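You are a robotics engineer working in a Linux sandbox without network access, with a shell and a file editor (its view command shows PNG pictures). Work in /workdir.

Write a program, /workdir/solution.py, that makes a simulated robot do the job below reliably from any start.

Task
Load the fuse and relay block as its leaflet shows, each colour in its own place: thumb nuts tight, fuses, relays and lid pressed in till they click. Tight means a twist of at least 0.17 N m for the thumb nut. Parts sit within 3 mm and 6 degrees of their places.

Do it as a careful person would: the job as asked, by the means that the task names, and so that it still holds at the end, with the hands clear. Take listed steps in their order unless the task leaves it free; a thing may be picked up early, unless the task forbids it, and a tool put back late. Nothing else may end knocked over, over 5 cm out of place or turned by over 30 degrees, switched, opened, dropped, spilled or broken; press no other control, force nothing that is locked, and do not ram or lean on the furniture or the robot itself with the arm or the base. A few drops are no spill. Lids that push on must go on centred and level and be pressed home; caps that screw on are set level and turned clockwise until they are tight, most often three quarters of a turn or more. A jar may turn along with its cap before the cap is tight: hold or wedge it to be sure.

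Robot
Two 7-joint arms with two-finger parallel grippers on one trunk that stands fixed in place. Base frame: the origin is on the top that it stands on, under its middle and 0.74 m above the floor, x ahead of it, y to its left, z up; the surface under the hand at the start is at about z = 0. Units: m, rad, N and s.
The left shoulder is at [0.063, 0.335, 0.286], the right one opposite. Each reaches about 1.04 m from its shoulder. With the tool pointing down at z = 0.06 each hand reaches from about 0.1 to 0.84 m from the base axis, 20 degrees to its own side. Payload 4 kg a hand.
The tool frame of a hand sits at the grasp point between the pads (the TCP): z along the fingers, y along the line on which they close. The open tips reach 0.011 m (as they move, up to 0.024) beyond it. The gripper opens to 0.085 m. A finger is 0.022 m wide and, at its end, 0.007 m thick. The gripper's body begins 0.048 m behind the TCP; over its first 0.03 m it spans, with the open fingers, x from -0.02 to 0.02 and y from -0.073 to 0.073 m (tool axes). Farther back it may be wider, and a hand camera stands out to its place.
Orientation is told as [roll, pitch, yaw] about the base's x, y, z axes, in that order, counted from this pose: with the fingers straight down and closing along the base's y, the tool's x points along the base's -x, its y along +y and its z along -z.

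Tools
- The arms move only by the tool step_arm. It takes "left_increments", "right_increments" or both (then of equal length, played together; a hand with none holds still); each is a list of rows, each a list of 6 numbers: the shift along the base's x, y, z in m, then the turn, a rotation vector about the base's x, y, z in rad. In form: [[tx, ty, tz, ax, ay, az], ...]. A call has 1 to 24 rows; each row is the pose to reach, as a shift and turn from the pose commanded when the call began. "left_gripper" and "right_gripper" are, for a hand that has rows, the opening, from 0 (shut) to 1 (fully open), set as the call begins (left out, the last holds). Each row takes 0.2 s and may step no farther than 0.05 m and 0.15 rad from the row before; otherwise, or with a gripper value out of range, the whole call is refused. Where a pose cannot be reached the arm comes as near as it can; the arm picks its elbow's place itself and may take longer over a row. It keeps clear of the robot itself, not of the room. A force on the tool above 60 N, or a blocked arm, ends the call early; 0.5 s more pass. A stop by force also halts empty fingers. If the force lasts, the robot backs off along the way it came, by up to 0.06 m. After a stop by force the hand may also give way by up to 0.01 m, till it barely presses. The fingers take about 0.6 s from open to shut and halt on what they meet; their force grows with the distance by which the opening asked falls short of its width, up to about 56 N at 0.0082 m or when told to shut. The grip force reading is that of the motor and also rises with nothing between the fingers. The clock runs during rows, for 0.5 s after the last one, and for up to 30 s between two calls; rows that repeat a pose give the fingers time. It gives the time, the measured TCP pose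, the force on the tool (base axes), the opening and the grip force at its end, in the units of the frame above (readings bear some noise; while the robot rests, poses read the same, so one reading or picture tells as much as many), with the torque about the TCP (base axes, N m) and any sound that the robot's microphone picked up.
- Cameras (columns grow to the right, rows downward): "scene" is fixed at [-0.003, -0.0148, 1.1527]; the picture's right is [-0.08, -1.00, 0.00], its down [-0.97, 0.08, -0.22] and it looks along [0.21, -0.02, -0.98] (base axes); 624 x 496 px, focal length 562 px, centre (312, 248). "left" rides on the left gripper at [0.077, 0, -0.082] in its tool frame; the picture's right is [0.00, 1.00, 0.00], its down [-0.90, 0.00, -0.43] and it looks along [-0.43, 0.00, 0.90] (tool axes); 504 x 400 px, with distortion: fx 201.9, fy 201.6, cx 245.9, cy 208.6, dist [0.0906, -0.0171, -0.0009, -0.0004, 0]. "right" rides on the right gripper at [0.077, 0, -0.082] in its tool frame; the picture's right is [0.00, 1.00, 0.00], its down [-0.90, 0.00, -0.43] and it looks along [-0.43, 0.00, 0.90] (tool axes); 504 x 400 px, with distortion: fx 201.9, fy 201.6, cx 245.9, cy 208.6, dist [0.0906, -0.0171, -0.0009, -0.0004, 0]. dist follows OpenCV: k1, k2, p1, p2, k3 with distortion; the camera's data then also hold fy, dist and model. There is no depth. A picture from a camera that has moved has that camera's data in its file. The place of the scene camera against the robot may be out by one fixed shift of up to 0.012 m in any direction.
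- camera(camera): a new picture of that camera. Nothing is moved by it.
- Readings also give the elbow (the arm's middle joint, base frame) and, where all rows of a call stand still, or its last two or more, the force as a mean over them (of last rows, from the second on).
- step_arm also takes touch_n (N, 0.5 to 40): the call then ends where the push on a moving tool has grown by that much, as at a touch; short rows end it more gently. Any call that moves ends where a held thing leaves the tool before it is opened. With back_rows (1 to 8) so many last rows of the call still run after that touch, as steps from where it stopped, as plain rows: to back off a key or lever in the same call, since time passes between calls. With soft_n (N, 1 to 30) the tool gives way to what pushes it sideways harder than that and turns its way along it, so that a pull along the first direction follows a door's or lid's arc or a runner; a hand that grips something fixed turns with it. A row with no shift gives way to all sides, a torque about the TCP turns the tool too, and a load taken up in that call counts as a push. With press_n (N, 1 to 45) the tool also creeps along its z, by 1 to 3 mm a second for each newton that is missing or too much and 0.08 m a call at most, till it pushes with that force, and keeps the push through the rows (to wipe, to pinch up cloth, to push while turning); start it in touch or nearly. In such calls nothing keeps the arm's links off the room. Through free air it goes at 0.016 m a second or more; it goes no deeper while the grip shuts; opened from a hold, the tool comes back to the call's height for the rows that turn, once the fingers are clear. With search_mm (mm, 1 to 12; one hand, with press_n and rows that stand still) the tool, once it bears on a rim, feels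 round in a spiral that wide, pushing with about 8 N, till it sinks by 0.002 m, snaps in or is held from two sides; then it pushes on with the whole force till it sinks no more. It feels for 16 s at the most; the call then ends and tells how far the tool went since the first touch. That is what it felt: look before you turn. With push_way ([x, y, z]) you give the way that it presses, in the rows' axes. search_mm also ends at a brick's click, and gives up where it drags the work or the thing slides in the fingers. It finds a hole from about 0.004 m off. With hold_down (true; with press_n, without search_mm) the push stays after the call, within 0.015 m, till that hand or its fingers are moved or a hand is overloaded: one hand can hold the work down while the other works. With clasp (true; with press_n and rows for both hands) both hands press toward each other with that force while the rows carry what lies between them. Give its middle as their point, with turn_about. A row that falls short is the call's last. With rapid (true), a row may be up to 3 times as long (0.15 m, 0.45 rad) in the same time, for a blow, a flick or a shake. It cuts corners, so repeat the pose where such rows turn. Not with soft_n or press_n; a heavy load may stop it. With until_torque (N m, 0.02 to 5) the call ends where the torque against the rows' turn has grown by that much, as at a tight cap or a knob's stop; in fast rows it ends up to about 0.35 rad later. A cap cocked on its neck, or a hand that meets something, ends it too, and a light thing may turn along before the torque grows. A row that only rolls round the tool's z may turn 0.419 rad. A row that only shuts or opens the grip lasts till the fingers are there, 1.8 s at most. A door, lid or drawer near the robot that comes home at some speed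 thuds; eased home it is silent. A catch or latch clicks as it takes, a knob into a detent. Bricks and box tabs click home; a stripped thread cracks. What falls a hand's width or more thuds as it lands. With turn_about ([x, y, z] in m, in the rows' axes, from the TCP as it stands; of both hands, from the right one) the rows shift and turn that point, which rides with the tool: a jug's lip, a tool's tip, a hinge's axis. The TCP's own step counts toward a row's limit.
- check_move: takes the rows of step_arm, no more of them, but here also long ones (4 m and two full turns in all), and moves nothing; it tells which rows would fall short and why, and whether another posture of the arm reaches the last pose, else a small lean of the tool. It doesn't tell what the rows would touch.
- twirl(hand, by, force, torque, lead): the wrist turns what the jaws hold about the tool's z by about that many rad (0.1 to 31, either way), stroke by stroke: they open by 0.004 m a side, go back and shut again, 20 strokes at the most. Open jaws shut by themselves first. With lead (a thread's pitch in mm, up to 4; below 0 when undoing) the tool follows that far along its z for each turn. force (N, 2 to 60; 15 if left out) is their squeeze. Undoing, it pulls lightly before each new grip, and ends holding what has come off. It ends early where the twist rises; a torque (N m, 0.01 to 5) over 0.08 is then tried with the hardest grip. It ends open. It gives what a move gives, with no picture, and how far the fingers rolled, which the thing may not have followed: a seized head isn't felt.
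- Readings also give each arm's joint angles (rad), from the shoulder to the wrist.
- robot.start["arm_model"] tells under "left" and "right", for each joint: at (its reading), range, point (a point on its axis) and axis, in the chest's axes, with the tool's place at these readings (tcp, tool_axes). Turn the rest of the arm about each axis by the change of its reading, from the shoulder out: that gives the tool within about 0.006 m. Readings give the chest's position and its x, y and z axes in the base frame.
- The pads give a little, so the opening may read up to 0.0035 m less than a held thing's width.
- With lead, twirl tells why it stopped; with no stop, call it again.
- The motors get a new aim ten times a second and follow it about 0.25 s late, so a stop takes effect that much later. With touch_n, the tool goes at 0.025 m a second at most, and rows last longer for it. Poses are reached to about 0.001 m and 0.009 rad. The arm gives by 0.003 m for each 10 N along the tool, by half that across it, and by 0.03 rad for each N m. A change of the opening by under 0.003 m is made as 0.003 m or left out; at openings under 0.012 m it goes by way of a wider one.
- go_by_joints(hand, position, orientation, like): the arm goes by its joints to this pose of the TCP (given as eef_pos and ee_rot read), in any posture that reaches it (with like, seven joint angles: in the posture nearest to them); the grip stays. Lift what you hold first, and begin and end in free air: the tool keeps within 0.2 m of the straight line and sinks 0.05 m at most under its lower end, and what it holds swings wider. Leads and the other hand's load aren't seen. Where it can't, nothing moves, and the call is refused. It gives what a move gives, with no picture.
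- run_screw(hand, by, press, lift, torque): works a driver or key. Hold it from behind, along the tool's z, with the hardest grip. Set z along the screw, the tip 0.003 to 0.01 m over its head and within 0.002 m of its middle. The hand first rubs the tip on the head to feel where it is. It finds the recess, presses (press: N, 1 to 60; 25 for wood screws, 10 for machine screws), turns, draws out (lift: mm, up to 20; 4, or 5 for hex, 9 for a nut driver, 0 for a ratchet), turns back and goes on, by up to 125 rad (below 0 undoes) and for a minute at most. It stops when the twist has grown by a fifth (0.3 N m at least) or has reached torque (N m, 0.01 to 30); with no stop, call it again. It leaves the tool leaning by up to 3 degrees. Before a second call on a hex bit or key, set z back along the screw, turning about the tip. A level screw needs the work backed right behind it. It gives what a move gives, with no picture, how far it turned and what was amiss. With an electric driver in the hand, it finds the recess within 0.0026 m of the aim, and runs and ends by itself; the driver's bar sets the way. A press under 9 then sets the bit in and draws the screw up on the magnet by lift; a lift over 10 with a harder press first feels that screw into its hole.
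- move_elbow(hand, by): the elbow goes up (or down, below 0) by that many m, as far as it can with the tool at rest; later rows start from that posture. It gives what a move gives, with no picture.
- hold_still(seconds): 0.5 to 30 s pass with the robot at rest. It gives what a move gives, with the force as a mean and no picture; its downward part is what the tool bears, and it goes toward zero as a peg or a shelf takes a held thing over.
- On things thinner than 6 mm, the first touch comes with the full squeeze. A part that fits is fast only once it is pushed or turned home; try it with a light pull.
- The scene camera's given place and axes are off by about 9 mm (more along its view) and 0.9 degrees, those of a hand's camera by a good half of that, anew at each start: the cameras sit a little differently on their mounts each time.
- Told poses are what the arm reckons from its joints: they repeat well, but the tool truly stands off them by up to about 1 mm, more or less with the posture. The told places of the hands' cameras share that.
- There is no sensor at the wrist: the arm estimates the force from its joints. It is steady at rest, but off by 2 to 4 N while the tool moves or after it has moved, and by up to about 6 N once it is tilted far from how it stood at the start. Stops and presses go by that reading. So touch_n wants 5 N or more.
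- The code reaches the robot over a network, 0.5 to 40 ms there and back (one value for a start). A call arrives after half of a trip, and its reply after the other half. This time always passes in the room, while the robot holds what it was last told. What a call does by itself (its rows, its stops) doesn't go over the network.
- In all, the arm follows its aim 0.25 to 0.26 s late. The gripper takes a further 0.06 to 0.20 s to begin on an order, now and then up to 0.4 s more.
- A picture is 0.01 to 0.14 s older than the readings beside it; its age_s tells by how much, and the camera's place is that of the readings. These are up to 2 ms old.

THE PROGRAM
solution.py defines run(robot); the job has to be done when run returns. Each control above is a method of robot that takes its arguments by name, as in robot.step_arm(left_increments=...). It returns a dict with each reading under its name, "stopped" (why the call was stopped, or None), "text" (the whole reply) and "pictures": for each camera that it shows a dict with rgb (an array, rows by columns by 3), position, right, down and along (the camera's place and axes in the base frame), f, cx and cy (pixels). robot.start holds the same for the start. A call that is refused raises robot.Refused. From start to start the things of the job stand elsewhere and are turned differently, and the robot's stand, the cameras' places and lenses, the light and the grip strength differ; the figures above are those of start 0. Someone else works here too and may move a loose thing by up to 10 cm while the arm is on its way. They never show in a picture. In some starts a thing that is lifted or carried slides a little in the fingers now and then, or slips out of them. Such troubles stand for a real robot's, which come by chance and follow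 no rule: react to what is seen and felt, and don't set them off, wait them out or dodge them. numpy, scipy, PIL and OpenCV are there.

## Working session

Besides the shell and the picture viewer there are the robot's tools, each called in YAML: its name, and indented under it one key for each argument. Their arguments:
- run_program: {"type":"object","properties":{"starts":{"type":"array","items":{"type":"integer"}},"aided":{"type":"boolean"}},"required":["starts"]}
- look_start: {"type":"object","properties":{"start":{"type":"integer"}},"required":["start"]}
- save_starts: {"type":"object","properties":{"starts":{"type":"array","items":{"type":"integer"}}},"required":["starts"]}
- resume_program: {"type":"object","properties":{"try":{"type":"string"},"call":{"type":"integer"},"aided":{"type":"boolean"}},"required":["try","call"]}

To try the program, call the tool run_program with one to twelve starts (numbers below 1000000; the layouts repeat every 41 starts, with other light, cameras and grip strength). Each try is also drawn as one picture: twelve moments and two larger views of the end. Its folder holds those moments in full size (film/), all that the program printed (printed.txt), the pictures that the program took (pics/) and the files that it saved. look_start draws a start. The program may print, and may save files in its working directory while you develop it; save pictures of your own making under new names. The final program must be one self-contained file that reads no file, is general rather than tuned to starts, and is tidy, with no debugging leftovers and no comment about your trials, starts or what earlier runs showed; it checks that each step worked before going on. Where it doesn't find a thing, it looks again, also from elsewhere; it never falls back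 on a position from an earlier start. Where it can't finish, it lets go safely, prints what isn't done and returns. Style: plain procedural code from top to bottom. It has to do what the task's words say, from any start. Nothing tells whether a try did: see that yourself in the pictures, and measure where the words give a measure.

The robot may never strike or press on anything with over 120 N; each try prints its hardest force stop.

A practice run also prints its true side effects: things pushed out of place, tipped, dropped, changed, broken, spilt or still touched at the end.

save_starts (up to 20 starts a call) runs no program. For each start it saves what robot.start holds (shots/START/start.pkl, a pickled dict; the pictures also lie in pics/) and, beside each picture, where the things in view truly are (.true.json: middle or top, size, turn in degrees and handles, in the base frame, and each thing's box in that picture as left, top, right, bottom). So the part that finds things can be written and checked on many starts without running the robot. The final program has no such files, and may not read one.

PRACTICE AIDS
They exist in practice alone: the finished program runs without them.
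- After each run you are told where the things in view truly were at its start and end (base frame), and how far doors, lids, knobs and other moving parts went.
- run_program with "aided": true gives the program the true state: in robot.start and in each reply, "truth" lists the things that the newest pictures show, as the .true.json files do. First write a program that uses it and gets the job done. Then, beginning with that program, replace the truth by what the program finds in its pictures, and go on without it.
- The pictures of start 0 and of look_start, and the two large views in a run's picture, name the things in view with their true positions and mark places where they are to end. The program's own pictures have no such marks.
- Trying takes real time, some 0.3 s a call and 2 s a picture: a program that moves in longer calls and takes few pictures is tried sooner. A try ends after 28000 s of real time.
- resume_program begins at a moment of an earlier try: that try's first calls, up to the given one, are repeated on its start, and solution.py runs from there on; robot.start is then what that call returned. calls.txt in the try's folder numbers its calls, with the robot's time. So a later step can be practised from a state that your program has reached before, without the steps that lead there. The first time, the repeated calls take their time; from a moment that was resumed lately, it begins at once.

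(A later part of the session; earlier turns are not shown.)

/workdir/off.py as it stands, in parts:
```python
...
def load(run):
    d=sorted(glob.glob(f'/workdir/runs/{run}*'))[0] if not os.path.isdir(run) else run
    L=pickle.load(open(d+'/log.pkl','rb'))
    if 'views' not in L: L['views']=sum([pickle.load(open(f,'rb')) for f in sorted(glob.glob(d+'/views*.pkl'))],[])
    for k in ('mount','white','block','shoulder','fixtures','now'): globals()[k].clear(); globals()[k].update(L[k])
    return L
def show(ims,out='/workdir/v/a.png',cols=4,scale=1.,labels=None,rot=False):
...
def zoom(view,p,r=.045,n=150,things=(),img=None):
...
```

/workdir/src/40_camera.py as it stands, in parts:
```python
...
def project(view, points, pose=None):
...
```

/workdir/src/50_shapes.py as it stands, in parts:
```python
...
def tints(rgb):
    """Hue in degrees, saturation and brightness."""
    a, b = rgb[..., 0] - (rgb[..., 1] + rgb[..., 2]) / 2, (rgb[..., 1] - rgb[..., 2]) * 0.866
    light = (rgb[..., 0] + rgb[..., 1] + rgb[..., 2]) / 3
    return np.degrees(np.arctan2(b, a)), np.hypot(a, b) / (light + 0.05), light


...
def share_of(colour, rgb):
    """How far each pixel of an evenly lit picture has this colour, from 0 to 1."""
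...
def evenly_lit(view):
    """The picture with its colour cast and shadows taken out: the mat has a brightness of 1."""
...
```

```bash
cd /workdir && cat src/50_shapes.py src/55_fit.py
```

```text
# ---------------------------------------------------------------- shapes and colours

def mesh(pieces):
    """Upright prisms as corners, edges, and the signs with which the edges run round the faces."""
    points, edges, faces = [], [], []
    for middle, half, sides in pieces:
        k = np.arange(sides)
        angles = (k + 0.5) * 2 * np.pi / sides
        ring = np.stack([np.cos(angles), np.sin(angles), 0 * k], 1) / (np.cos(np.pi / 4) if sides == 4 else 0.99)
        low, high = len(points) + k, len(points) + sides + k
        edges += [*zip(low, np.roll(low, -1)), *zip(high, np.roll(high, -1)), *zip(low, high)]
        points += [*((ring - Z) * half + middle), *((ring + Z) * half + middle)]
        one = np.eye(sides)
        faces.append(np.block([[one, -one, np.roll(one, 1, 1) - one], [np.repeat(np.eye(3)[:2], sides, 1)]]))
    return np.array(points) / 1000, np.array(edges), block_diag(*faces)


def part_boxes(part):
    return [box(part["pose"], np.divide(middle, 1000), np.divide(half, 1000))
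            for layer in SHAPES[part["kind"]] for middle, half, _ in layer[1]]


@functools.cache
def meshes(kind):
    return [mesh(pieces) for _, pieces in SHAPES[kind]]


@functools.cache
def part_outline(kind):
    """Points along the edges of a kind of thing."""
    return np.concatenate([np.linspace(points[a], points[b], int(length(points[a] - points[b]) / 0.02) + 1, False)
                           for points, edges, _ in meshes(kind) for a, b in edges])


def resting(kind, x, y, rotation, support=0.0):
    """The poses in which a thing, so turned, lies on a level support."""
    lowest = (part_outline(kind) @ rotation[..., 2, :, None])[..., 0].min(-1)
    return np.stack(np.broadcast_arrays(x, y, support - lowest), -1), rotation


def ramp(value, none, full):
    return np.clip((value - none) / (full - none), 0, 1)


def tints(rgb):
    """Hue in degrees, saturation and brightness."""
    a, b = rgb[..., 0] - (rgb[..., 1] + rgb[..., 2]) / 2, (rgb[..., 1] - rgb[..., 2]) * 0.866
    light = (rgb[..., 0] + rgb[..., 1] + rgb[..., 2]) / 3
    return np.degrees(np.arctan2(b, a)), np.hypot(a, b) / (light + 0.05), light


def of_hue(colour, hue):
    middle, spread, _ = HUES[colour]
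    return ramp(np.abs((hue - middle + 180) % 360 - 180), 2 * spread, spread)


def share_of(colour, rgb):
    """How far each pixel of an evenly lit picture has this colour, from 0 to 1."""
    hue, saturation, light = tints(rgb)
    green = rgb[..., 1] - (rgb[..., 0] + rgb[..., 2]) / 2
    if colour in HUES:
        return of_hue(colour, hue) * ramp(saturation * np.maximum(light, 1), 0.2 if colour == "green" else 0.1, HUES[colour][2])
    if colour == "mat":
        return ramp(np.abs(hue - 128), 55, 35) * ramp(green / (light + 0.05), 0.04, 0.08) * ramp(saturation, 0.4, 0.28)
    dull = ramp(saturation * np.minimum(light, 1), 0.25, 0.12)
    if colour == "black":
        return dull * ramp(green, 0.11, 0.02) * ramp(light, 1.7, 1.3)
    if colour == "dark":
        return ramp(light, 0.85, 0.6)
    if colour == "steel":
        return dull * ramp(green / (light + 0.05), 0.11, 0.03) * ramp(light, 0.5, 0.8)
    if colour in ("grey", "paper"):
        return dull * ramp(green / (light + 0.05), 0.13, 0.075)
    warm = ramp(np.abs(hue - (45 if colour == "brass" else 25)), 40, 22) * ramp(saturation, 0.1, 0.4)
    wood = (colour == "brass") * ramp(np.abs(hue - 32), 11, 7) * ramp(np.abs(saturation - 0.42), 0.25, 0.17)
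    return np.maximum(warm, ramp(light, 1.35, 1.7) if colour == "brass" else ramp(light, 1.25, 1.5)) * (1 - wood)


def glare(rgb):
    """How far each pixel is bleached, so that it tells nothing of a colour."""
    _, saturation, light = tints(rgb)
    return ramp(light, 1.15, 1.35) * ramp(saturation, 0.35, 0.2)


def evenly_lit(view):
    """The picture with its colour cast and shadows taken out: the mat has a brightness of 1."""
    if "even" not in view:
        rgb = view["rgb"] * (white[view["name"]] / 117).astype(np.float32)
        small = cv2.resize(rgb, None, fx=0.25, fy=0.25, interpolation=cv2.INTER_AREA)
        mat = share_of("mat", small)
        light = ((cv2.GaussianBlur(small.mean(2) * mat, (0, 0), 7) + 0.0085)
                 / (cv2.GaussianBlur(mat, (0, 0), 7) + 0.01))
        view["even"] = rgb / cv2.resize(light, rgb.shape[1::-1])[..., None]
    return view["even"]
# ---------------------------------------------------------------- finding things

def sight_of(view, points, blockers):
    """The colours that a view shows at these points, and whether they are in plain sight."""
    position, rotation = eye(view)
    pixels = project(view, points)
    plain = sample(unhidden(view), pixels, cv2.INTER_NEAREST) * ((points - position) @ rotation[:, 2] > 0.01)
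    low = np.minimum(points.reshape(-1, 3).min(0), position)
    high = np.maximum(points.reshape(-1, 3).max(0), position)
    for a_box in blockers:
        span = np.abs(a_box[1]) @ a_box[2]
        if (a_box[0] + span > low).all() and (a_box[0] - span < high).all():
            plain[plain > 0] = ~crosses(position, points[plain > 0], a_box)
    return sample(evenly_lit(view), pixels), plain.astype(np.float32)


def on_to_the_top(view, points):
    """Where the sight lines through these points end."""
    origin = eye(view)[0]
    return origin + (points - origin) * (origin[2] / np.maximum(origin[2] - points[..., 2:], 0.01))


def in_line_with(view, points, boxes):
    """Where the sight lines through these points meet one of the boxes, before or behind them."""
    origin, ends = eye(view)[0], on_to_the_top(view, points)
    return np.any([crosses(origin, ends, (*a_box[:2], a_box[2] + 0.002)) for a_box in boxes], 0)


def grey_behind(view, points, rgb, part=None):
    """Where a grey pixel may just as well belong to the block, the robot, the leaflet, the lid or the room."""
    origin, ends = eye(view)[0], on_to_the_top(view, points)
    on_deck = place(invert(block[view["name"]]), origin + (ends - origin) * (1 - DECK_Z / origin[2]))
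    x, y = on_deck[..., 0], on_deck[..., 1]
    on_light = (np.abs(x) < DECK_HALF[0] - 0.003) & (np.abs(y) < DECK_HALF[1] - 0.003) & (rgb.mean(-1) < 0.75)
    for px, py, half_x, half_y in POCKETS + [(*np.mean(STUDS, 0), 0.016, 0.042)]:
        on_light &= (np.abs(x - px) > half_x + 0.002) | (np.abs(y - py) > half_y + 0.002)
    return ~on_top(ends, 0) | (~on_light & in_line_with(view, points, sight_blockers(part, ("lid",))))


def sharpness(view, points):
    """1 for a point seen from straight above at 0.2 m, less from farther off or aslant."""
    toward = eye(view)[0] - points
    return 0.2 * toward[..., 2] / (toward * toward).sum(-1)


def overlay(views, points, colours):
    """For each colour, its share at these points as all the views show it together."""
    sums, total = dict.fromkeys(colours, np.zeros(points.shape[:-1], np.float32)), 1e-3
    for view in views:
        rgb, plain = sight_of(view, points, sight_blockers())
        weight = plain * np.clip(sharpness(view, points), 0, 0.7).astype(np.float32) ** 3
        weight *= 1 - 0.9 * glare(rgb)
        total = total + weight
        for colour in colours:
            share = share_of(colour, rgb) * weight
            if colour in ("black", "grey"):
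                share[share > 0] *= ~grey_behind(view, points[share > 0], rgb[share > 0])
            sums[colour] = sums[colour] + share
    return {colour: sums[colour] / total for colour in colours}


def best_views(views, points, count, blockers):
    """The views that show these points best, from ways that differ."""
    middle = points.mean(0)
    scores = np.array([sight_of(view, points, blockers)[1].mean() ** 2 * min(sharpness(view, middle), 1.2) for view in views])
    ways, chosen = unit(np.array([eye(view)[0] for view in views]) - middle), []
    while len(chosen) < count and scores.max() > 0.01:
        chosen.append(views[scores.argmax()])
        scores *= ramp(length(ways - ways[scores.argmax()]), 0, 0.7)
    return chosen


def scorer(part, views, screen, half, blockers, support=0.0):
    """Makes a function that tells, for poses of a thing, how much of the right colour less how much of
    the wrong colour its outline holds, and the outline's area. Both are reckoned on a screen near it."""
    cell, sheets = half / 70, []
    points = plane(screen, half, half, cell)
    twins = [part_boxes(other)[0] for other in others_near(part, screen[0], np.inf) if other["colour"] == part["colour"]]
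    racks = [part_boxes(other)[0] for other in parts if other["kind"] == "rack" and other["pose"]]
    for view in views:
        rgb, plain = sight_of(view, points, blockers)
        shares = [share_of(layer[0] or part["colour"], rgb) for layer in SHAPES[part["kind"]]]
        maps = [(share - 0.5) * plain for share in shares]
        maps[1:] = [0.7 * layer * (1 - shares[0] * (layer < 0)) for layer in maps[1:]]
        if part["colour"] in ("black", "grey"):
            maps[0] *= ~((maps[0] > 0) & grey_behind(view, points, rgb, part))
        if part["colour"] in HUES:
            hue, saturation, _ = tints(rgb)
            pale = 0.4 * of_hue(part["colour"], hue) * ramp(saturation, 0.04, 0.09) - 0.1
            maps[0] += glare(rgb) * np.maximum(pale * plain - maps[0], 0)
        if part["kind"] == "main fuse":
            maps[0] -= 0.4 * plain * share_of("wood", rgb) * in_line_with(view, points, racks)
        if part["kind"] == "thumb nut":
            maps[0] += shares[1] * np.maximum(0.25 * plain - maps[0], 0)
        if part["kind"] == "fuse":
            maps[1] *= ~((maps[1] > 0) & grey_behind(view, points, rgb, part))
        maps[0] *= ~((maps[0] > 0) & in_line_with(view, points, twins))
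        sums = [(np.cumsum(layer, 1) - layer / 2).astype(np.float32) for layer in maps]
        toward = (eye(view)[0] - screen[0]) @ screen[1]
        sheets.append((toward, sums, min(abs(toward[2]) / (toward @ toward), 7)))
    along = (np.arange(8 if half < 0.1 else 24)[:, None] + 0.5) / (8 if half < 0.1 else 24)

    def score(poses):
        right = area = 0
        for layer, (corner_points, edges, faces) in enumerate(meshes(part["kind"])):
            world = place(poses, corner_points)
            world[..., 2] = np.maximum(world[..., 2], support)
            local = (world - screen[0]) @ screen[1]
            for origin, sums, weight in sheets:
                flat = origin[:2] + (local[..., :2] - origin[:2]) * origin[2] / (origin[2] - local[..., 2:])
                flat = np.clip(flat[..., ::-1] / cell + 70, 0, 140).astype(np.float32)
                start, way = flat[:, edges[:, 0]], flat[:, edges[:, 1]] - flat[:, edges[:, 0]]
                pixels = (start[:, :, None] + along.astype(np.float32) * way[:, :, None]).reshape(len(flat), -1, 2)
                inside = (sample(sums[layer], pixels).reshape(len(flat), len(edges), -1).mean(2) * way[..., 1]) @ faces.T
                sizes = ((start[..., 0] + way[..., 0] / 2) * way[..., 1]) @ faces.T
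                right = right + weight * (inside * np.sign(sizes)).sum(1)
                area = area + weight * np.abs(sizes).sum(1) * (0.35 if layer else 0.5)
        scale = cell ** 2 / sum(sheet[2] for sheet in sheets)
        return right * scale, area * scale

    return score


def improve(score, poses, spread, keep=(8, 4, 2, 1), settle=None):
    """Climbs from the best of the poses by ever smaller random changes. The spread is a matrix whose
    rows are the changes allowed, each a shift and a turn. Gives the best pose, its score and its fill."""
    settle = settle or (lambda tried: tried)
    weights, poses = np.log(8.5 / np.arange(1, 9)), settle(poses)
    for stage, count in enumerate(keep):
        poses = pick_out(poses, np.argsort(-score(poses)[0])[:count])
        count = len(poses[0])
        for size in 0.78 ** np.arange(3 * stage, 3 * stage + (3 if count > 1 else 5)):
            changes = RANDOM.normal(size=(count, 16, len(spread))) @ spread * size
            changes = np.concatenate([changes, -changes], 1)
            tried = moved((np.repeat(poses[0], 32, 0), np.repeat(poses[1], 32, 0)), changes.reshape(-1, 6))
            best = np.argsort(-score(settle(tried))[0].reshape(count, 32))[:, :8]
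            poses = settle(moved(poses, weights @ changes[np.arange(count)[:, None], best] / weights.sum()))
    right, area = score(poses)
    return pick_out(poses, 0), right[0], right[0] / max(area[0], 1e-9)


def support_at(position):
    """The height of what lies under a place: the top, a rack, the lid or the block."""
    boxes = fixtures["block"][1::2] + [part_boxes(part)[0] for part in parts if part["kind"] in ("rack", "lid") and part["pose"]]
    return max([0] + [middle[2] + half[2] for middle, rotation, half in boxes
                      if (np.abs((position - middle) @ rotation) < half)[:2].all()])


def others_near(part, position, reach):
    return [other for other in parts if other is not part and other["pose"] and 0.012 < length(other["pose"][0] - position) < reach]


def neighbours(part, position):
    return sight_blockers(part) + [part_boxes(other)[0] for other in others_near(part, position, 0.07)]


def spread_for(kind):
    size = length(part_outline(kind)).max()
    return size, np.diag([0.002 + size / 50] * 3 + [0.003 / size + 0.02] * 3)


def may_lean(part, pose):
    outline = place(pose, part_outline(part["kind"]))
    return any(box_distance(outline, a_box).min() < 0.004 for a_box in sight_blockers(part) + obstacles(part))


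def fit_thing(part, views, position, reach=0.004):
    """The pose of a thing near a position: (pose, score, fill). It lies in its usual way, unless it fits
    clearly better on another side, standing in a slot or leaning on a neighbour."""
    kind = part["kind"]
    size, spread = spread_for(kind)
    support = support_at(position) if size < 0.1 else 0
    position = np.r_[position[:2], max(position[2], support + 0.009)]
    blockers = neighbours(part, position)
    views = best_views(views, position + corners(size * np.array([0.6, 0.6, 0.1])), 4, blockers)
    if not views:
        return None, 0, 0
    score = scorer(part, views, (position, np.eye(3)), 1.5 * size + 0.022 + reach, blockers, support)

    def resting_at(level):
        return lambda poses: resting(kind, poses[0][:, 0], poses[0][:, 1], poses[1], level)

    def lying_on(sides, level):
        dx, dy, yaw, side = combinations([-reach, 0, reach], [-reach, 0, reach], np.arange(24) * np.pi / 12, range(len(sides)))
        poses = position + np.stack([dx, dy, 0 * dx], 1), about_z(yaw) @ sides[side]
        return improve(score, poses, spread[[0, 1, 5]], settle=resting_at(level))

    fits = [(1.0, lying_on(SIDES[kind][:1], support))]
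    if size < 0.1 and fits[0][1][2] > (-0.15 if part.get("dropped") else 0.1):
        fits.append((0.95 if part.get("dropped") else 0.86, lying_on(SIDES[kind][1:], support)))
        if support or may_lean(part, fits[0][1][0]):
            starts = joined(*[moved(fit[0], RANDOM.normal(size=(150, 6)) @ spread * 2) for _, fit in fits])
            fits.append((0.86, improve(score, starts, spread[[0, 1, 3, 4, 5]], settle=resting_at(support))))
        if support and kind in PLUGS:
            fits.append((1.0, lying_on(UPRIGHT[None], support - PIN_LENGTH)))
        if support == DECK_Z and kind in PLUGS:
            fits.append((0.95, lying_on(UPSIDE_DOWN[None], POCKET_FLOOR_Z)))
    pose, right, fill = max(fits, key=lambda entry: entry[0] * entry[1][1])[1]
    if size < 0.1:
        around = score((pose[0] + about_z(np.arange(8) * np.pi / 4) @ X * 0.026, np.repeat([pose[1]], 8, 0)))
        blend = max(np.sort(around[0] / np.maximum(around[1], 1e-9))[-3], 0)
        right, fill = right * (1 - blend), fill - blend
    return pose, right, fill


def refit(part, view, guess):
    """A thing's pose by a single close view, with its tilt as guessed. Gives the pose and its fill."""
    size, spread = spread_for(part["kind"])
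    position, rotation = guess
    spread = spread[[0, 1] if part["kind"] == "thumb nut" and abs(rotation[2, 2]) > 0.95 else [0, 1, 5]]
    score = scorer(part, [view], (position, np.eye(3)), 1.5 * size + 0.02, neighbours(part, position),
                   support_at(position) if size < 0.1 else 0)
    starts = moved(guess, RANDOM.normal(size=(60, len(spread))) @ spread)
    return improve(score, starts, spread * 0.6, (3, 2, 1, 1))[::2]


def peaks(share, points, size, count):
    """The patches of this size in a map that stand out most from their surroundings: (strength, middle)."""
    cells = int(size / length(points[0, 1] - points[0, 0])) | 1
    full = cv2.GaussianBlur(cv2.blur(share, (cells, cells)) - cv2.blur(share, (4 * cells + 1,) * 2), (0, 0), cells / 6)
    full, found = full * on_top(points), []
    while len(found) < count and full.max() > 0.12:
        row, column = np.unravel_index(full.argmax(), full.shape)
        found.append((full.max(), points[row, column]))
        cv2.circle(full, (int(column), int(row)), int(1.3 * cells), 0, -1)
    return found


def on_top(points, margin=0.015):
    local = place(invert(block["left"]), points)
    return (np.abs(local[..., 0] - 0.025) < 0.395 - margin) & (np.abs(local[..., 1]) < 0.6 - margin)


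def search(wanted, views, middle, half, heights, least=0.3):
    """Gives poses to those of the wanted things that the views show within a rectangle; a coloured thing needs
    the least fill given. Where two kinds share a colour, a patch of it goes to the kind that fits it better."""
    sorts = sorted({(part["kind"], part["colour"]) for part in parts for other in wanted if part["colour"] == other["colour"]})
    grids = [plane((middle * [1, 1, 0] + height * Z, np.eye(3)), *half, 0.003) for height in heights]
    maps, found = [overlay(views, points, {colour for _, colour in sorts}) for points in grids], []
    for kind, colour in sorts:
        size = 0.8 * np.sort(np.ptp(meshes(kind)[0][0], axis=0))[1]
        alike = [part for part in parts if part["colour"] == colour]
        spots = [peak for points, shares in zip(grids, maps) for peak in peaks(shares[colour], points, size, len(alike) + 1)]
        taken = [part["pose"][0] for part in alike if part["pose"]]
        for _, spot in sorted(spots, key=lambda peak: -peak[0]):
            if all(length(spot - other) > size for other in taken):
                taken.append(spot)
                stand_in = {"kind": kind, "colour": colour, "dropped": any(part.get("dropped") for part in alike)}
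                found.append((*fit_thing(stand_in, views, spot), kind, colour))
    taken = [part["pose"][0] for part in parts if part["pose"]]
    for pose, _, fill, kind, colour in sorted(found, key=lambda entry: -entry[1]):
        if (fill > (least if colour in HUES else 0.3) and on_top(pose[0], spread_for(kind)[0] / 3)
                and all(length(pose[0] - other) > 0.017 for other in taken)):
            taken.append(pose[0])
            for part in [p for p in wanted if (p["kind"], p["colour"], p["pose"]) == (kind, colour, None)][:1]:
                part["pose"] = pose


def lid_by_handle(part, views, near):
    """The pose of a lid that may lie tilted, as its dark handle tells it; None if no handle with a lid round it is seen."""
    grids = [plane((near * [1, 1, 0] + height * Z, np.eye(3)), 0.18, 0.18, 0.003) for height in np.arange(0.06, 0.15, 0.02)]
    spots = [peak for points in grids for peak in peaks(overlay(views, points, ["dark"])["dark"], points, 0.015, 3)]
    yaw, along = combinations(np.arange(12) * np.pi / 12, [-0.02, 0, 0.02])
    found = [(0, None)]
    for _, spot in sorted(spots, key=lambda peak: -peak[0])[:12]:
        score = scorer({"kind": "handle", "colour": "dark"}, views, (spot, np.eye(3)), 0.09, sight_blockers())
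        handle, _, fill = improve(score, (spot + along[:, None] * (about_z(yaw) @ Y), about_z(yaw)),
                                  np.diag([0.004, 0.004, 0.006, 0.15, 0.15, 0.1]), (8, 4, 2, 1, 1))
        pose = chain(handle, (-HANDLE_Z * Z, np.eye(3)))
        if fill > 0.2 and pose[1][2, 2] > 0.6 and place(pose, part_outline("lid"))[:, 2].min() > -0.03:
            right, area = scorer(part, views, (pose[0], np.eye(3)), 0.25, sight_blockers())(pick_out(pose, None))
            found += [(fill + right[0] / area[0], pose)] * bool(right[0] > 0.2 * area[0])
    return max(found, key=lambda entry: entry[0])[1]
```

```bash
cd /workdir && cat off.py; cat src/40_camera.py
```

```text
import glob,pickle,sys,os,time,numpy as np,cv2
np.set_printoptions(precision=2,suppress=True,linewidth=170)
for f in sorted(glob.glob('/workdir/src/[0-8]*.py')): exec(compile(open(f).read(),f,'exec'),globals())
def load(run):
    d=sorted(glob.glob(f'/workdir/runs/{run}*'))[0] if not os.path.isdir(run) else run
    L=pickle.load(open(d+'/log.pkl','rb'))
    if 'views' not in L: L['views']=sum([pickle.load(open(f,'rb')) for f in sorted(glob.glob(d+'/views*.pkl'))],[])
    for k in ('mount','white','block','shoulder','fixtures','now'): globals()[k].clear(); globals()[k].update(L[k])
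    return L
def show(ims,out='/workdir/v/a.png',cols=4,scale=1.,labels=None,rot=False):
    o=[]
    for k,im in enumerate(ims):
        im=np.ascontiguousarray((im[::-1,::-1] if rot else im)[...,::-1]) if im.ndim==3 else cv2.cvtColor(np.clip(im,0,255).astype(np.uint8),cv2.COLOR_GRAY2BGR)
        if scale!=1: im=cv2.resize(im,None,fx=scale,fy=scale,interpolation=cv2.INTER_CUBIC if scale>1 else cv2.INTER_AREA)
        cv2.putText(im,str(labels[k] if labels else k),(3,12),0,0.42,(0,255,255),1); o.append(im)
    h=max(i.shape[0] for i in o);w=max(i.shape[1] for i in o); cols=min(cols,len(o))
    M=np.zeros(((len(o)+cols-1)//cols*h,cols*w,3),np.uint8)
    for k,i in enumerate(o): M[k//cols*h:k//cols*h+i.shape[0],k%cols*w:k%cols*w+i.shape[1]]=i
    cv2.imwrite(out,M)
def truth_of(L):
    o={}
    for v in L['views']:
        for t in v.get('truth') or []: o[(t['name'],tuple(t['centre']))]=t
    return list(o.values())
NM={'fuse':'maxi fuse','relay':'plug-in relay','lid':'fuse block lid'}
def zoom(view,p,r=.045,n=150,things=(),img=None):
    px=project(view,np.array([p]))[0]; k=r/length(eye(view)[0]-p)*202*1.1; s=n/2/k
    M=np.array([[s,0,n/2-px[0]*s],[0,s,n/2-px[1]*s]])
    im=cv2.warpAffine(view['rgb'] if img is None else img,M,(n,n),flags=cv2.INTER_CUBIC); o=im.copy()
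    for kind,pose in things:
        for pts,edges,_ in meshes(kind):
            q=np.clip((project(view,place(pose,pts))-px)*s+n/2,-1e4,1e4)
            for a,b in edges: cv2.line(o,tuple((q[a]*16).astype(int)),tuple((q[b]*16).astype(int)),(255,255,255),1,cv2.LINE_AA,4)
    return cv2.addWeighted(im,.55,o,.45,0)
# ---------------------------------------------------------------- cameras

def view_of(name, picture):
    """A picture with all that is needed to use it later."""
    left, _, right = np.linalg.svd(np.array([picture["right"], picture["down"], picture["along"]]).T)
    view = {"name": name, "rgb": np.asarray(picture["rgb"], np.uint8),
            "told": (np.array(picture["position"], float), left @ right),
            "focal": np.array([picture["f"], picture.get("fy", picture["f"])]),
            "centre": np.array([picture["cx"], picture["cy"]]),
            "dist": np.array(picture.get("dist", np.zeros(5)), float)}
    if name in HANDS:
        view.update(tool=tool_pose(name), opening=opening(name))
    return view


def snap(robot, name):
    return view_of(name, robot.camera(camera=name)["pictures"][name])


def eye(view, correction=None):
    """The camera's true pose."""
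    correction = mount.get(view["name"], np.zeros(6)) if correction is None else correction
    return chain(view["told"], (correction[:3], turn(correction[3:])))


def project(view, points, pose=None):
    pose = pose or eye(view)
    local = (points - pose[0]) @ pose[1]
    flat = local[..., :2] / np.maximum(local[..., 2:], 0.005)
    k1, k2, p1, p2, k3 = view["dist"]
    x, y = np.clip(flat[..., 0], -2, 2), np.clip(flat[..., 1], -2, 2)
    r2 = np.minimum(x * x + y * y, 3.0)
    bent = flat * (1 + r2 * (k1 + r2 * (k2 + r2 * k3)))[..., None]
    bent += np.stack([2 * p1 * x * y + p2 * (r2 + 2 * x * x), p1 * (r2 + 2 * y * y) + 2 * p2 * x * y], -1)
    return bent * view["focal"] + view["centre"]


def sight_lines(view, pixels):
    flat = (np.asarray(pixels, float) - view["centre"]) / view["focal"]
    flat = cv2.undistortPoints(flat.reshape(-1, 1, 2), np.eye(3), view["dist"]).reshape(flat.shape)
    return np.concatenate([flat, np.ones_like(flat[..., :1])], -1) @ eye(view)[1].T


def at_height(view, pixels, height):
    lines, origin = sight_lines(view, pixels), eye(view)[0]
    return origin + lines * ((height - origin[2]) / np.minimum(lines[..., 2], -1e-3))[..., None]


def sample(image, pixels, how=cv2.INTER_LINEAR):
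    """The image at these pixels, 0 outside it."""
    grid = np.clip(pixels, -9, 9999).astype(np.float32).reshape(-1, pixels.shape[-2], 2)
    pieces = [cv2.remap(image, grid[k:k + 30000], None, how) for k in range(0, len(grid), 30000)]
    return np.concatenate(pieces).reshape(pixels.shape[:-1] + image.shape[2:])


def plane(pose, half_x, half_y, cell):
    """A grid of points on a pose's xy plane; rows run along its x, columns along its y."""
    xs, ys = (np.arange(-round(half / cell), round(half / cell) + 1) * cell for half in (half_x, half_y))
    return pose[0] + xs[:, None, None] * pose[1][:, 0] + ys[None, :, None] * pose[1][:, 1]


def paint(view, mask, points, value=1):
    """Fills the outline of these points in a mask."""
    pixels = np.clip(project(view, points), -2000, 2000)
    cv2.fillConvexPoly(mask, cv2.convexHull((pixels * 16).astype(np.int32)), value, shift=4)


def unhidden(view):
    """The pixels that the camera's own hand leaves free."""
    if "free" not in view:
        view["free"] = np.ones(view["rgb"].shape[:2], np.uint8)
        if view["name"] in HANDS:
            half, tip = view["opening"] / 2, tip_reach(view["opening"])
            pad = [(x, half + out, tip - back) for x in (-0.0112, 0.0112)
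                   for out, back in ((0, 0), (0.008, 0), (0, 0.04), (0.014, 0.04))]
            link = [(x, y, z) for x in (-0.02, 0.02) for y, z in
                    ((half, tip - 0.04), (half + 0.032, tip - 0.044), (0.075, -0.06), (0.004 + half / 4, -0.06))]
            palm = [(x, y, z) for x in (-0.02, 0.014) for y in (-0.035, 0.035) for z in (-0.05, -0.07)]
            for piece, side in itertools.product((pad, link, palm), (-1, 1)):
                paint(view, view["free"], place(view["tool"], np.array(piece) * [1, side, 1]), 0)
    return view["free"]


def looking_at(target, distance, bearing, elevation, spin=0.0, above_middle=0.3):
    """Tool poses from which the hand's camera sees the target clear of the fingers. The camera stands
    off the target toward the bearing, upright unless it is spun about its line of sight."""
    slant = np.arcsin(0.43) - above_middle
    line = np.array([-np.sin(slant), 0, np.cos(slant)])
    rotation = (about_z(np.asarray(bearing) + np.pi)
                @ turn(np.multiply.outer(np.asarray(elevation) - np.pi / 2 + slant, Y))
                @ TOOL_DOWN @ turn(np.multiply.outer(spin, line)))
    reach = np.einsum("...ij,...j->...i", rotation, CAMERA_IN_TOOL + np.multiply.outer(distance, line))
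    return target - reach, rotation


def sight_blockers(without=None, kinds=("lid", "rack")):
    feet = [(shoulder[hand] * [1, 1, 0], np.eye(3), np.array([0.048, 0.048, 0.35])) for hand in HANDS]
    large = [a_box for part in parts if part["kind"] in kinds and part["pose"]
             and part is not without for a_box in part_boxes(part)]
    return feet + POST + large + [a_box for group in fixtures.values() for a_box in group]


def sight_quality(poses, points):
    """How well a hand's camera sees each point from each tool pose: 1 from straight above at 0.2 m."""
    position, rotation = chain(poses, (CAMERA_IN_TOOL, CAMERA_AXES))
    local = (points - position[:, None]) @ rotation
    across, down = np.abs(local[..., 0]) / np.abs(local[..., 2]), local[..., 1] / np.abs(local[..., 2])
    seen = (local[..., 2] > 0) & (down > -0.78) & (((across < 0.95) & (down < 0.08)) | ((across < 0.2) & (down < 0.45)))
    for a_box in sight_blockers():
        seen &= ~crosses(position[:, None], points, a_box)
    return seen * 0.2 * (position[:, None, 2] - points[:, 2]) / length(local) ** 2


def free_for_looking(hand, poses):
    usable = strain(hand, poses) < 1.0
    if usable.any():
        usable[usable] = clearance(hand, pick_out(poses, usable), hand_balls(FULL_OPENING), obstacles()) > 0.02
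    return pick_out(poses, usable)


def survey(robot, middle, half, enough):
    """Pictures of the top within a rectangle, from places chosen to show all of it, most of it twice."""
    points = plane((middle * [1, 1, 0] + 0.01 * Z, np.eye(3)), *half, 0.03).reshape(-1, 3)
    x, y, bearing, elevation, spin = combinations(
        *(middle[k] + np.linspace(-1, 1, 4 + 3 * k) * max(half[k] - 0.05, 0.05) for k in (0, 1)),
        np.radians(np.arange(0, 360, 45)), np.radians([65, 85]), [0, np.pi])
    candidates = looking_at(np.stack([x, y, 0 * x], 1), 0.33, bearing + RANDOM.uniform(-0.4, 0.4), elevation, spin)
    poses = {hand: free_for_looking(hand, candidates) for hand in HANDS}
    quality = {hand: np.minimum(sight_quality(poses[hand], points), 0.45) for hand in HANDS}
    wanted, chosen, views = np.ones(len(points)), {hand: [] for hand in HANDS}, []
    for _ in range(16):
        gains = {hand: quality[hand] @ wanted / (1 + strain(hand, poses[hand])) for hand in HANDS if len(quality[hand])}
        hand = max(gains, key=lambda name: gains[name].max())
        if gains[hand].max() < enough * len(points):
            break
        chosen[hand].append(int(gains[hand].argmax()))
        wanted *= 1 - 1.7 * quality[hand][chosen[hand][-1]]
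        quality[hand][gap_between(poses[hand], pick_out(poses[hand], chosen[hand][-1]))[0] < 0.08] = 0
    for hand in HANDS:
        for k in sorted(chosen[hand], key=lambda k: arm_terms(hand, poses[hand])[k, 0]):
            if travel(robot, hand, pick_out(poses[hand], k), FULL_OPENING):
                views.append(snap(robot, hand))
        park(robot, hand)
    return views
```

```bash
cd /workdir && cat > t55.py <<'E'
from off import *
L=load('039_start79')
V=L['views']
sel=[(k,v) for k,v in enumerate(V) if 1732<v['time']<2200]
print([(k,v['tag'],round(v['time'])) for k,v in sel])
def where(t):
    if t<1940: return np.array([.155,.230,.015])
    if t<2035: return np.array([.097,.257,.02])
    if t<2110: return np.array([.402,.051,.02])
    return np.array([.226,.168,.053])
ims=[];lab=[]
for k,v in sel:
    if v['tag']=='survey': continue
    ims.append(zoom(v,where(v['time']),.04,190)); lab.append('%d %s %d'%(k,v['tag'][:5],v['time']))
show(ims,cols=7,labels=lab)
E
python3 t55.py
```

```text
[(77, 'close_ups', 1736), (78, 'close_ups', 1741), (79, 'close_ups', 1745), (80, 'survey', 1762), (81, 'survey', 1765), (82, 'survey', 1767), (83, 'survey', 1774), (84, 'survey', 1776), (85, 'survey', 1778), (86, 'survey', 1779), (87, 'survey', 1781), (88, 'survey', 1788), (89, 'survey', 1797), (90, 'survey', 1810), (91, 'survey', 1816), (92, 'survey', 1823), (93, 'survey', 1827), (94, 'survey', 1830), (95, 'close_ups', 1850), (96, 'close_ups', 1854), (97, 'close_ups', 1856), (98, 'take', 1878), (99, 'close_ups', 1887), (100, 'close_ups', 1890), (101, 'close_ups', 1897), (102, 'close_ups', 1902), (103, 'close_ups', 1905), (104, 'close_ups', 1908), (105, 'take', 1923), (106, 'take', 1938), (107, 'close_ups', 1989), (108, 'close_ups', 1993), (109, 'close_ups', 1995), (110, 'close_ups',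 2002), (111, 'close_ups', 2005), (112, 'close_ups', 2008), (113, 'take', 2021), (114, 'take', 2032), (115, 'close_ups', 2061), (116, 'close_ups', 2066), (117, 'close_ups', 2074), (118, 'close_ups', 2080), (119, 'close_ups', 2084), (120, 'close_ups', 2093), (121, 'take', 2104), (122, 'close_ups', 2162), (123, 'close_ups', 2168), (124, 'close_ups', 2170), (125, 'close_ups', 2175), (126, 'close_ups', 2180), (127, 'close_ups', 2183), (128, 'take', 2196)]
```

View /workdir/v/a.png

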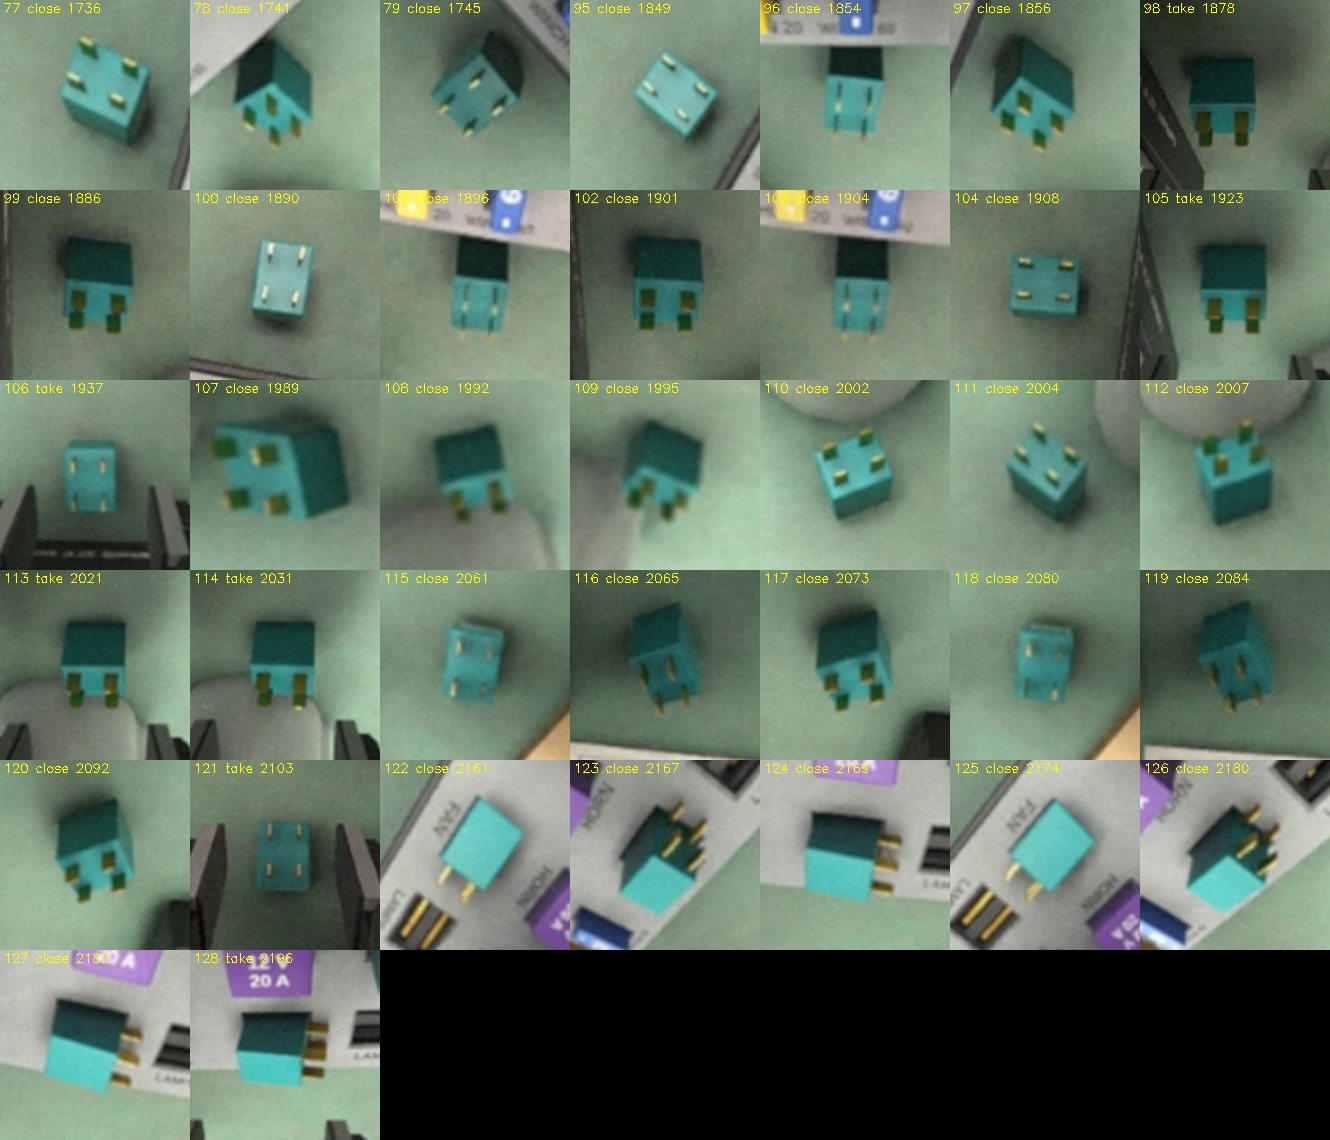

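```bash
cd /workdir && cat > t56.py <<'E'
from off import *
L=load('039_start79')
V=L['views']
def where(t):
    if t<1940: return np.array([.155,.230,.015])
    if t<2035: return np.array([.097,.257,.02])
    if t<2110: return np.array([.402,.051,.02])
    return np.array([.226,.168,.053])
ims=[];lab=[]
for k in (77,78,98,105,107,110,116,117,121,124):
    v=V[k]; e=evenly_lit(v); p=where(v['time'])
    h,s,l=tints(e)
    ims+= [zoom(v,p,.03,130,img=np.clip(e*140,0,255).astype(np.uint8))]
for f in (lambda e:share_of('teal',e),lambda e:share_of('brass',e),lambda e:share_of('mat',e),lambda e:(tints(e)[0]%360)/200,lambda e:tints(e)[1]/1.3):
  for k in (77,78,98,105,107,110,116,117,121,124):
    v=V[k]; e=evenly_lit(v); p=where(v['time'])
    ims+= [zoom(v,p,.03,130,img=np.clip(f(e)*255,0,255).astype(np.uint8))]
show(ims,cols=10)
v=V[98]; e=evenly_lit(v); px=project(v,where(v['time'])[None])[0].astype(int)
h,s,l=tints(e)
for a in (h,s*100,l*100): print(a[px[1]+2:px[1]+28:2,px[0]-20:px[0]+20:2].round().astype(int))
E
python3 t56.py
```

```text
[[ 176  170  173  171  171  171  175  171  175  176  172  176  170  171  169  172  165  138  125  121]
 [ 176  173  176  168  174  169  175  172  170  174  178  174  175  178  176  176  166  146  122  121]
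 [ 178  177  177  175  176  177  175 -180  177  179  177  179  177  177  176  179  171  145  116  119]
 [ 178  178 -180  178  179  179  179 -180  178  180  177  175  176  178  179  179  174  143  128  124]
 [ 169  175  175  178  180  178  180  178  179  179  175  168  167  168  173 -180  173  146  128  117]
 [  86   95  116  172 -179  180  180  180  179  178  169  105   85   83  120  175  173  144  117  115]
 [  73   71   92  169  180  180  180  178  179  177  161   78   72   69  103  172  174  147  121  114]
 [  68   70  102  171  178  180 -179  180 -179  180  156   74   71   67   93  172  174  142  119  122]
 [  65   66  101  171  180 -179  180  179  179  177  157   70   64   61   89  173  174  143  109  107]
 [  67   65   87  166  178  179 -179  179  178  178  151   72   63   65   92  173  170  140  110  112]
 [  68   65   75  145  175  179  180  179 -178  176  158   70   61   63   99  172  170  135  111  122]
 [  78   75   82  131  163  164  164  167  166  160  143   82   74   79  103  155  152  126  117  114]
 [ 102  101  103  110  128  127  132  131  135  129  123  102   98   97  102  131  121  112  125  116]]
[[87 94 81 86 86 83 94 88 84 86 96 80 86 89 92 80 59 16 14 14]
 [86 92 94 85 90 91 94 98 95 95 87 93 97 85 91 83 77 16 13 18]
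 [69 63 68 70 73 61 69 62 64 58 58 60 59 55 58 58 47 16 14 17]
 [68 67 66 72 72 67 73 67 68 68 63 67 61 66 59 67 47 21 17 19]
 [49 54 60 75 79 75 79 78 77 76 69 49 48 46 53 64 50 19 18 16]
 [59 69 66 66 80 82 82 75 78 72 57 46 54 64 43 57 50 20 15 16]
 [78 81 66 60 77 80 82 77 81 71 55 58 72 79 51 60 55 20 13 13]
 [86 89 59 62 81 86 80 80 78 78 51 78 76 71 50 58 55 20 14 15]
 [84 72 57 64 83 84 83 85 84 74 43 61 75 73 47 57 53 21 14 12]
 [77 86 54 57 82 83 83 83 86 76 43 62 80 71 45 57 49 17 16 14]
 [79 87 56 68 70 77 76 72 77 69 45 54 76 69 39 56 46 19 15 14]
 [76 83 84 55 30 36 38 37 37 31 30 70 79 71 45 26 22 14 14 14]
 [80 80 89 43 14 16 17 17 19 19 24 66 73 77 43 16 14 12 11 12]]
[[ 52  44  51  50  46  49  44  48  45  43  39  45  43  42  40  45  49 104 103 101]
 [ 50  50  47  55  49  48  48  43  42  42  45  46  39  45  42  45  41 104 105 103]
 [ 82  87  85  85  79  92  82  85  85  88  78  79  74  85  78  80  78 108 109 109]
 [ 93  85  95  97  98 102  95  95  92  93  90  76  77  75  81  80  89 113 112 106]
 [ 86  87  89  97  97 109  99  98  88  87  81  77  67  71  75  76  85 108 112 109]
 [ 46  39  35  77  95  99  94  98  93  90  69  39  40  36  39  78  86 108 110 110]
 [ 48  44  40  80 100  97  95  95  88  92  67  43  43  40  44  83  86 110 111 111]
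 [ 48  45  46  83  93  90  96  93  90  84  72  39  47  46  47  87  92 110 116 114]
 [ 50  53  49  86  94  95  96  92  90  92  73  48  47  47  52  90  99 112 112 112]
 [ 55  49  52  83  97  95  97  93  86  92  71  48  48  52  53  94  99 117 112 112]
 [ 53  49  66  50  94  97  94  98  89  85  77  56  49  52  63  87  98 108 115 114]
 [ 45  43  38  46 116 113 105 108 107 107  87  36  37  42  51 110 116 118 115 115]
 [ 39  35  34  54 126 127 121 117 119 125 101  37  39  35  50 119 119 114 118 114]]
```

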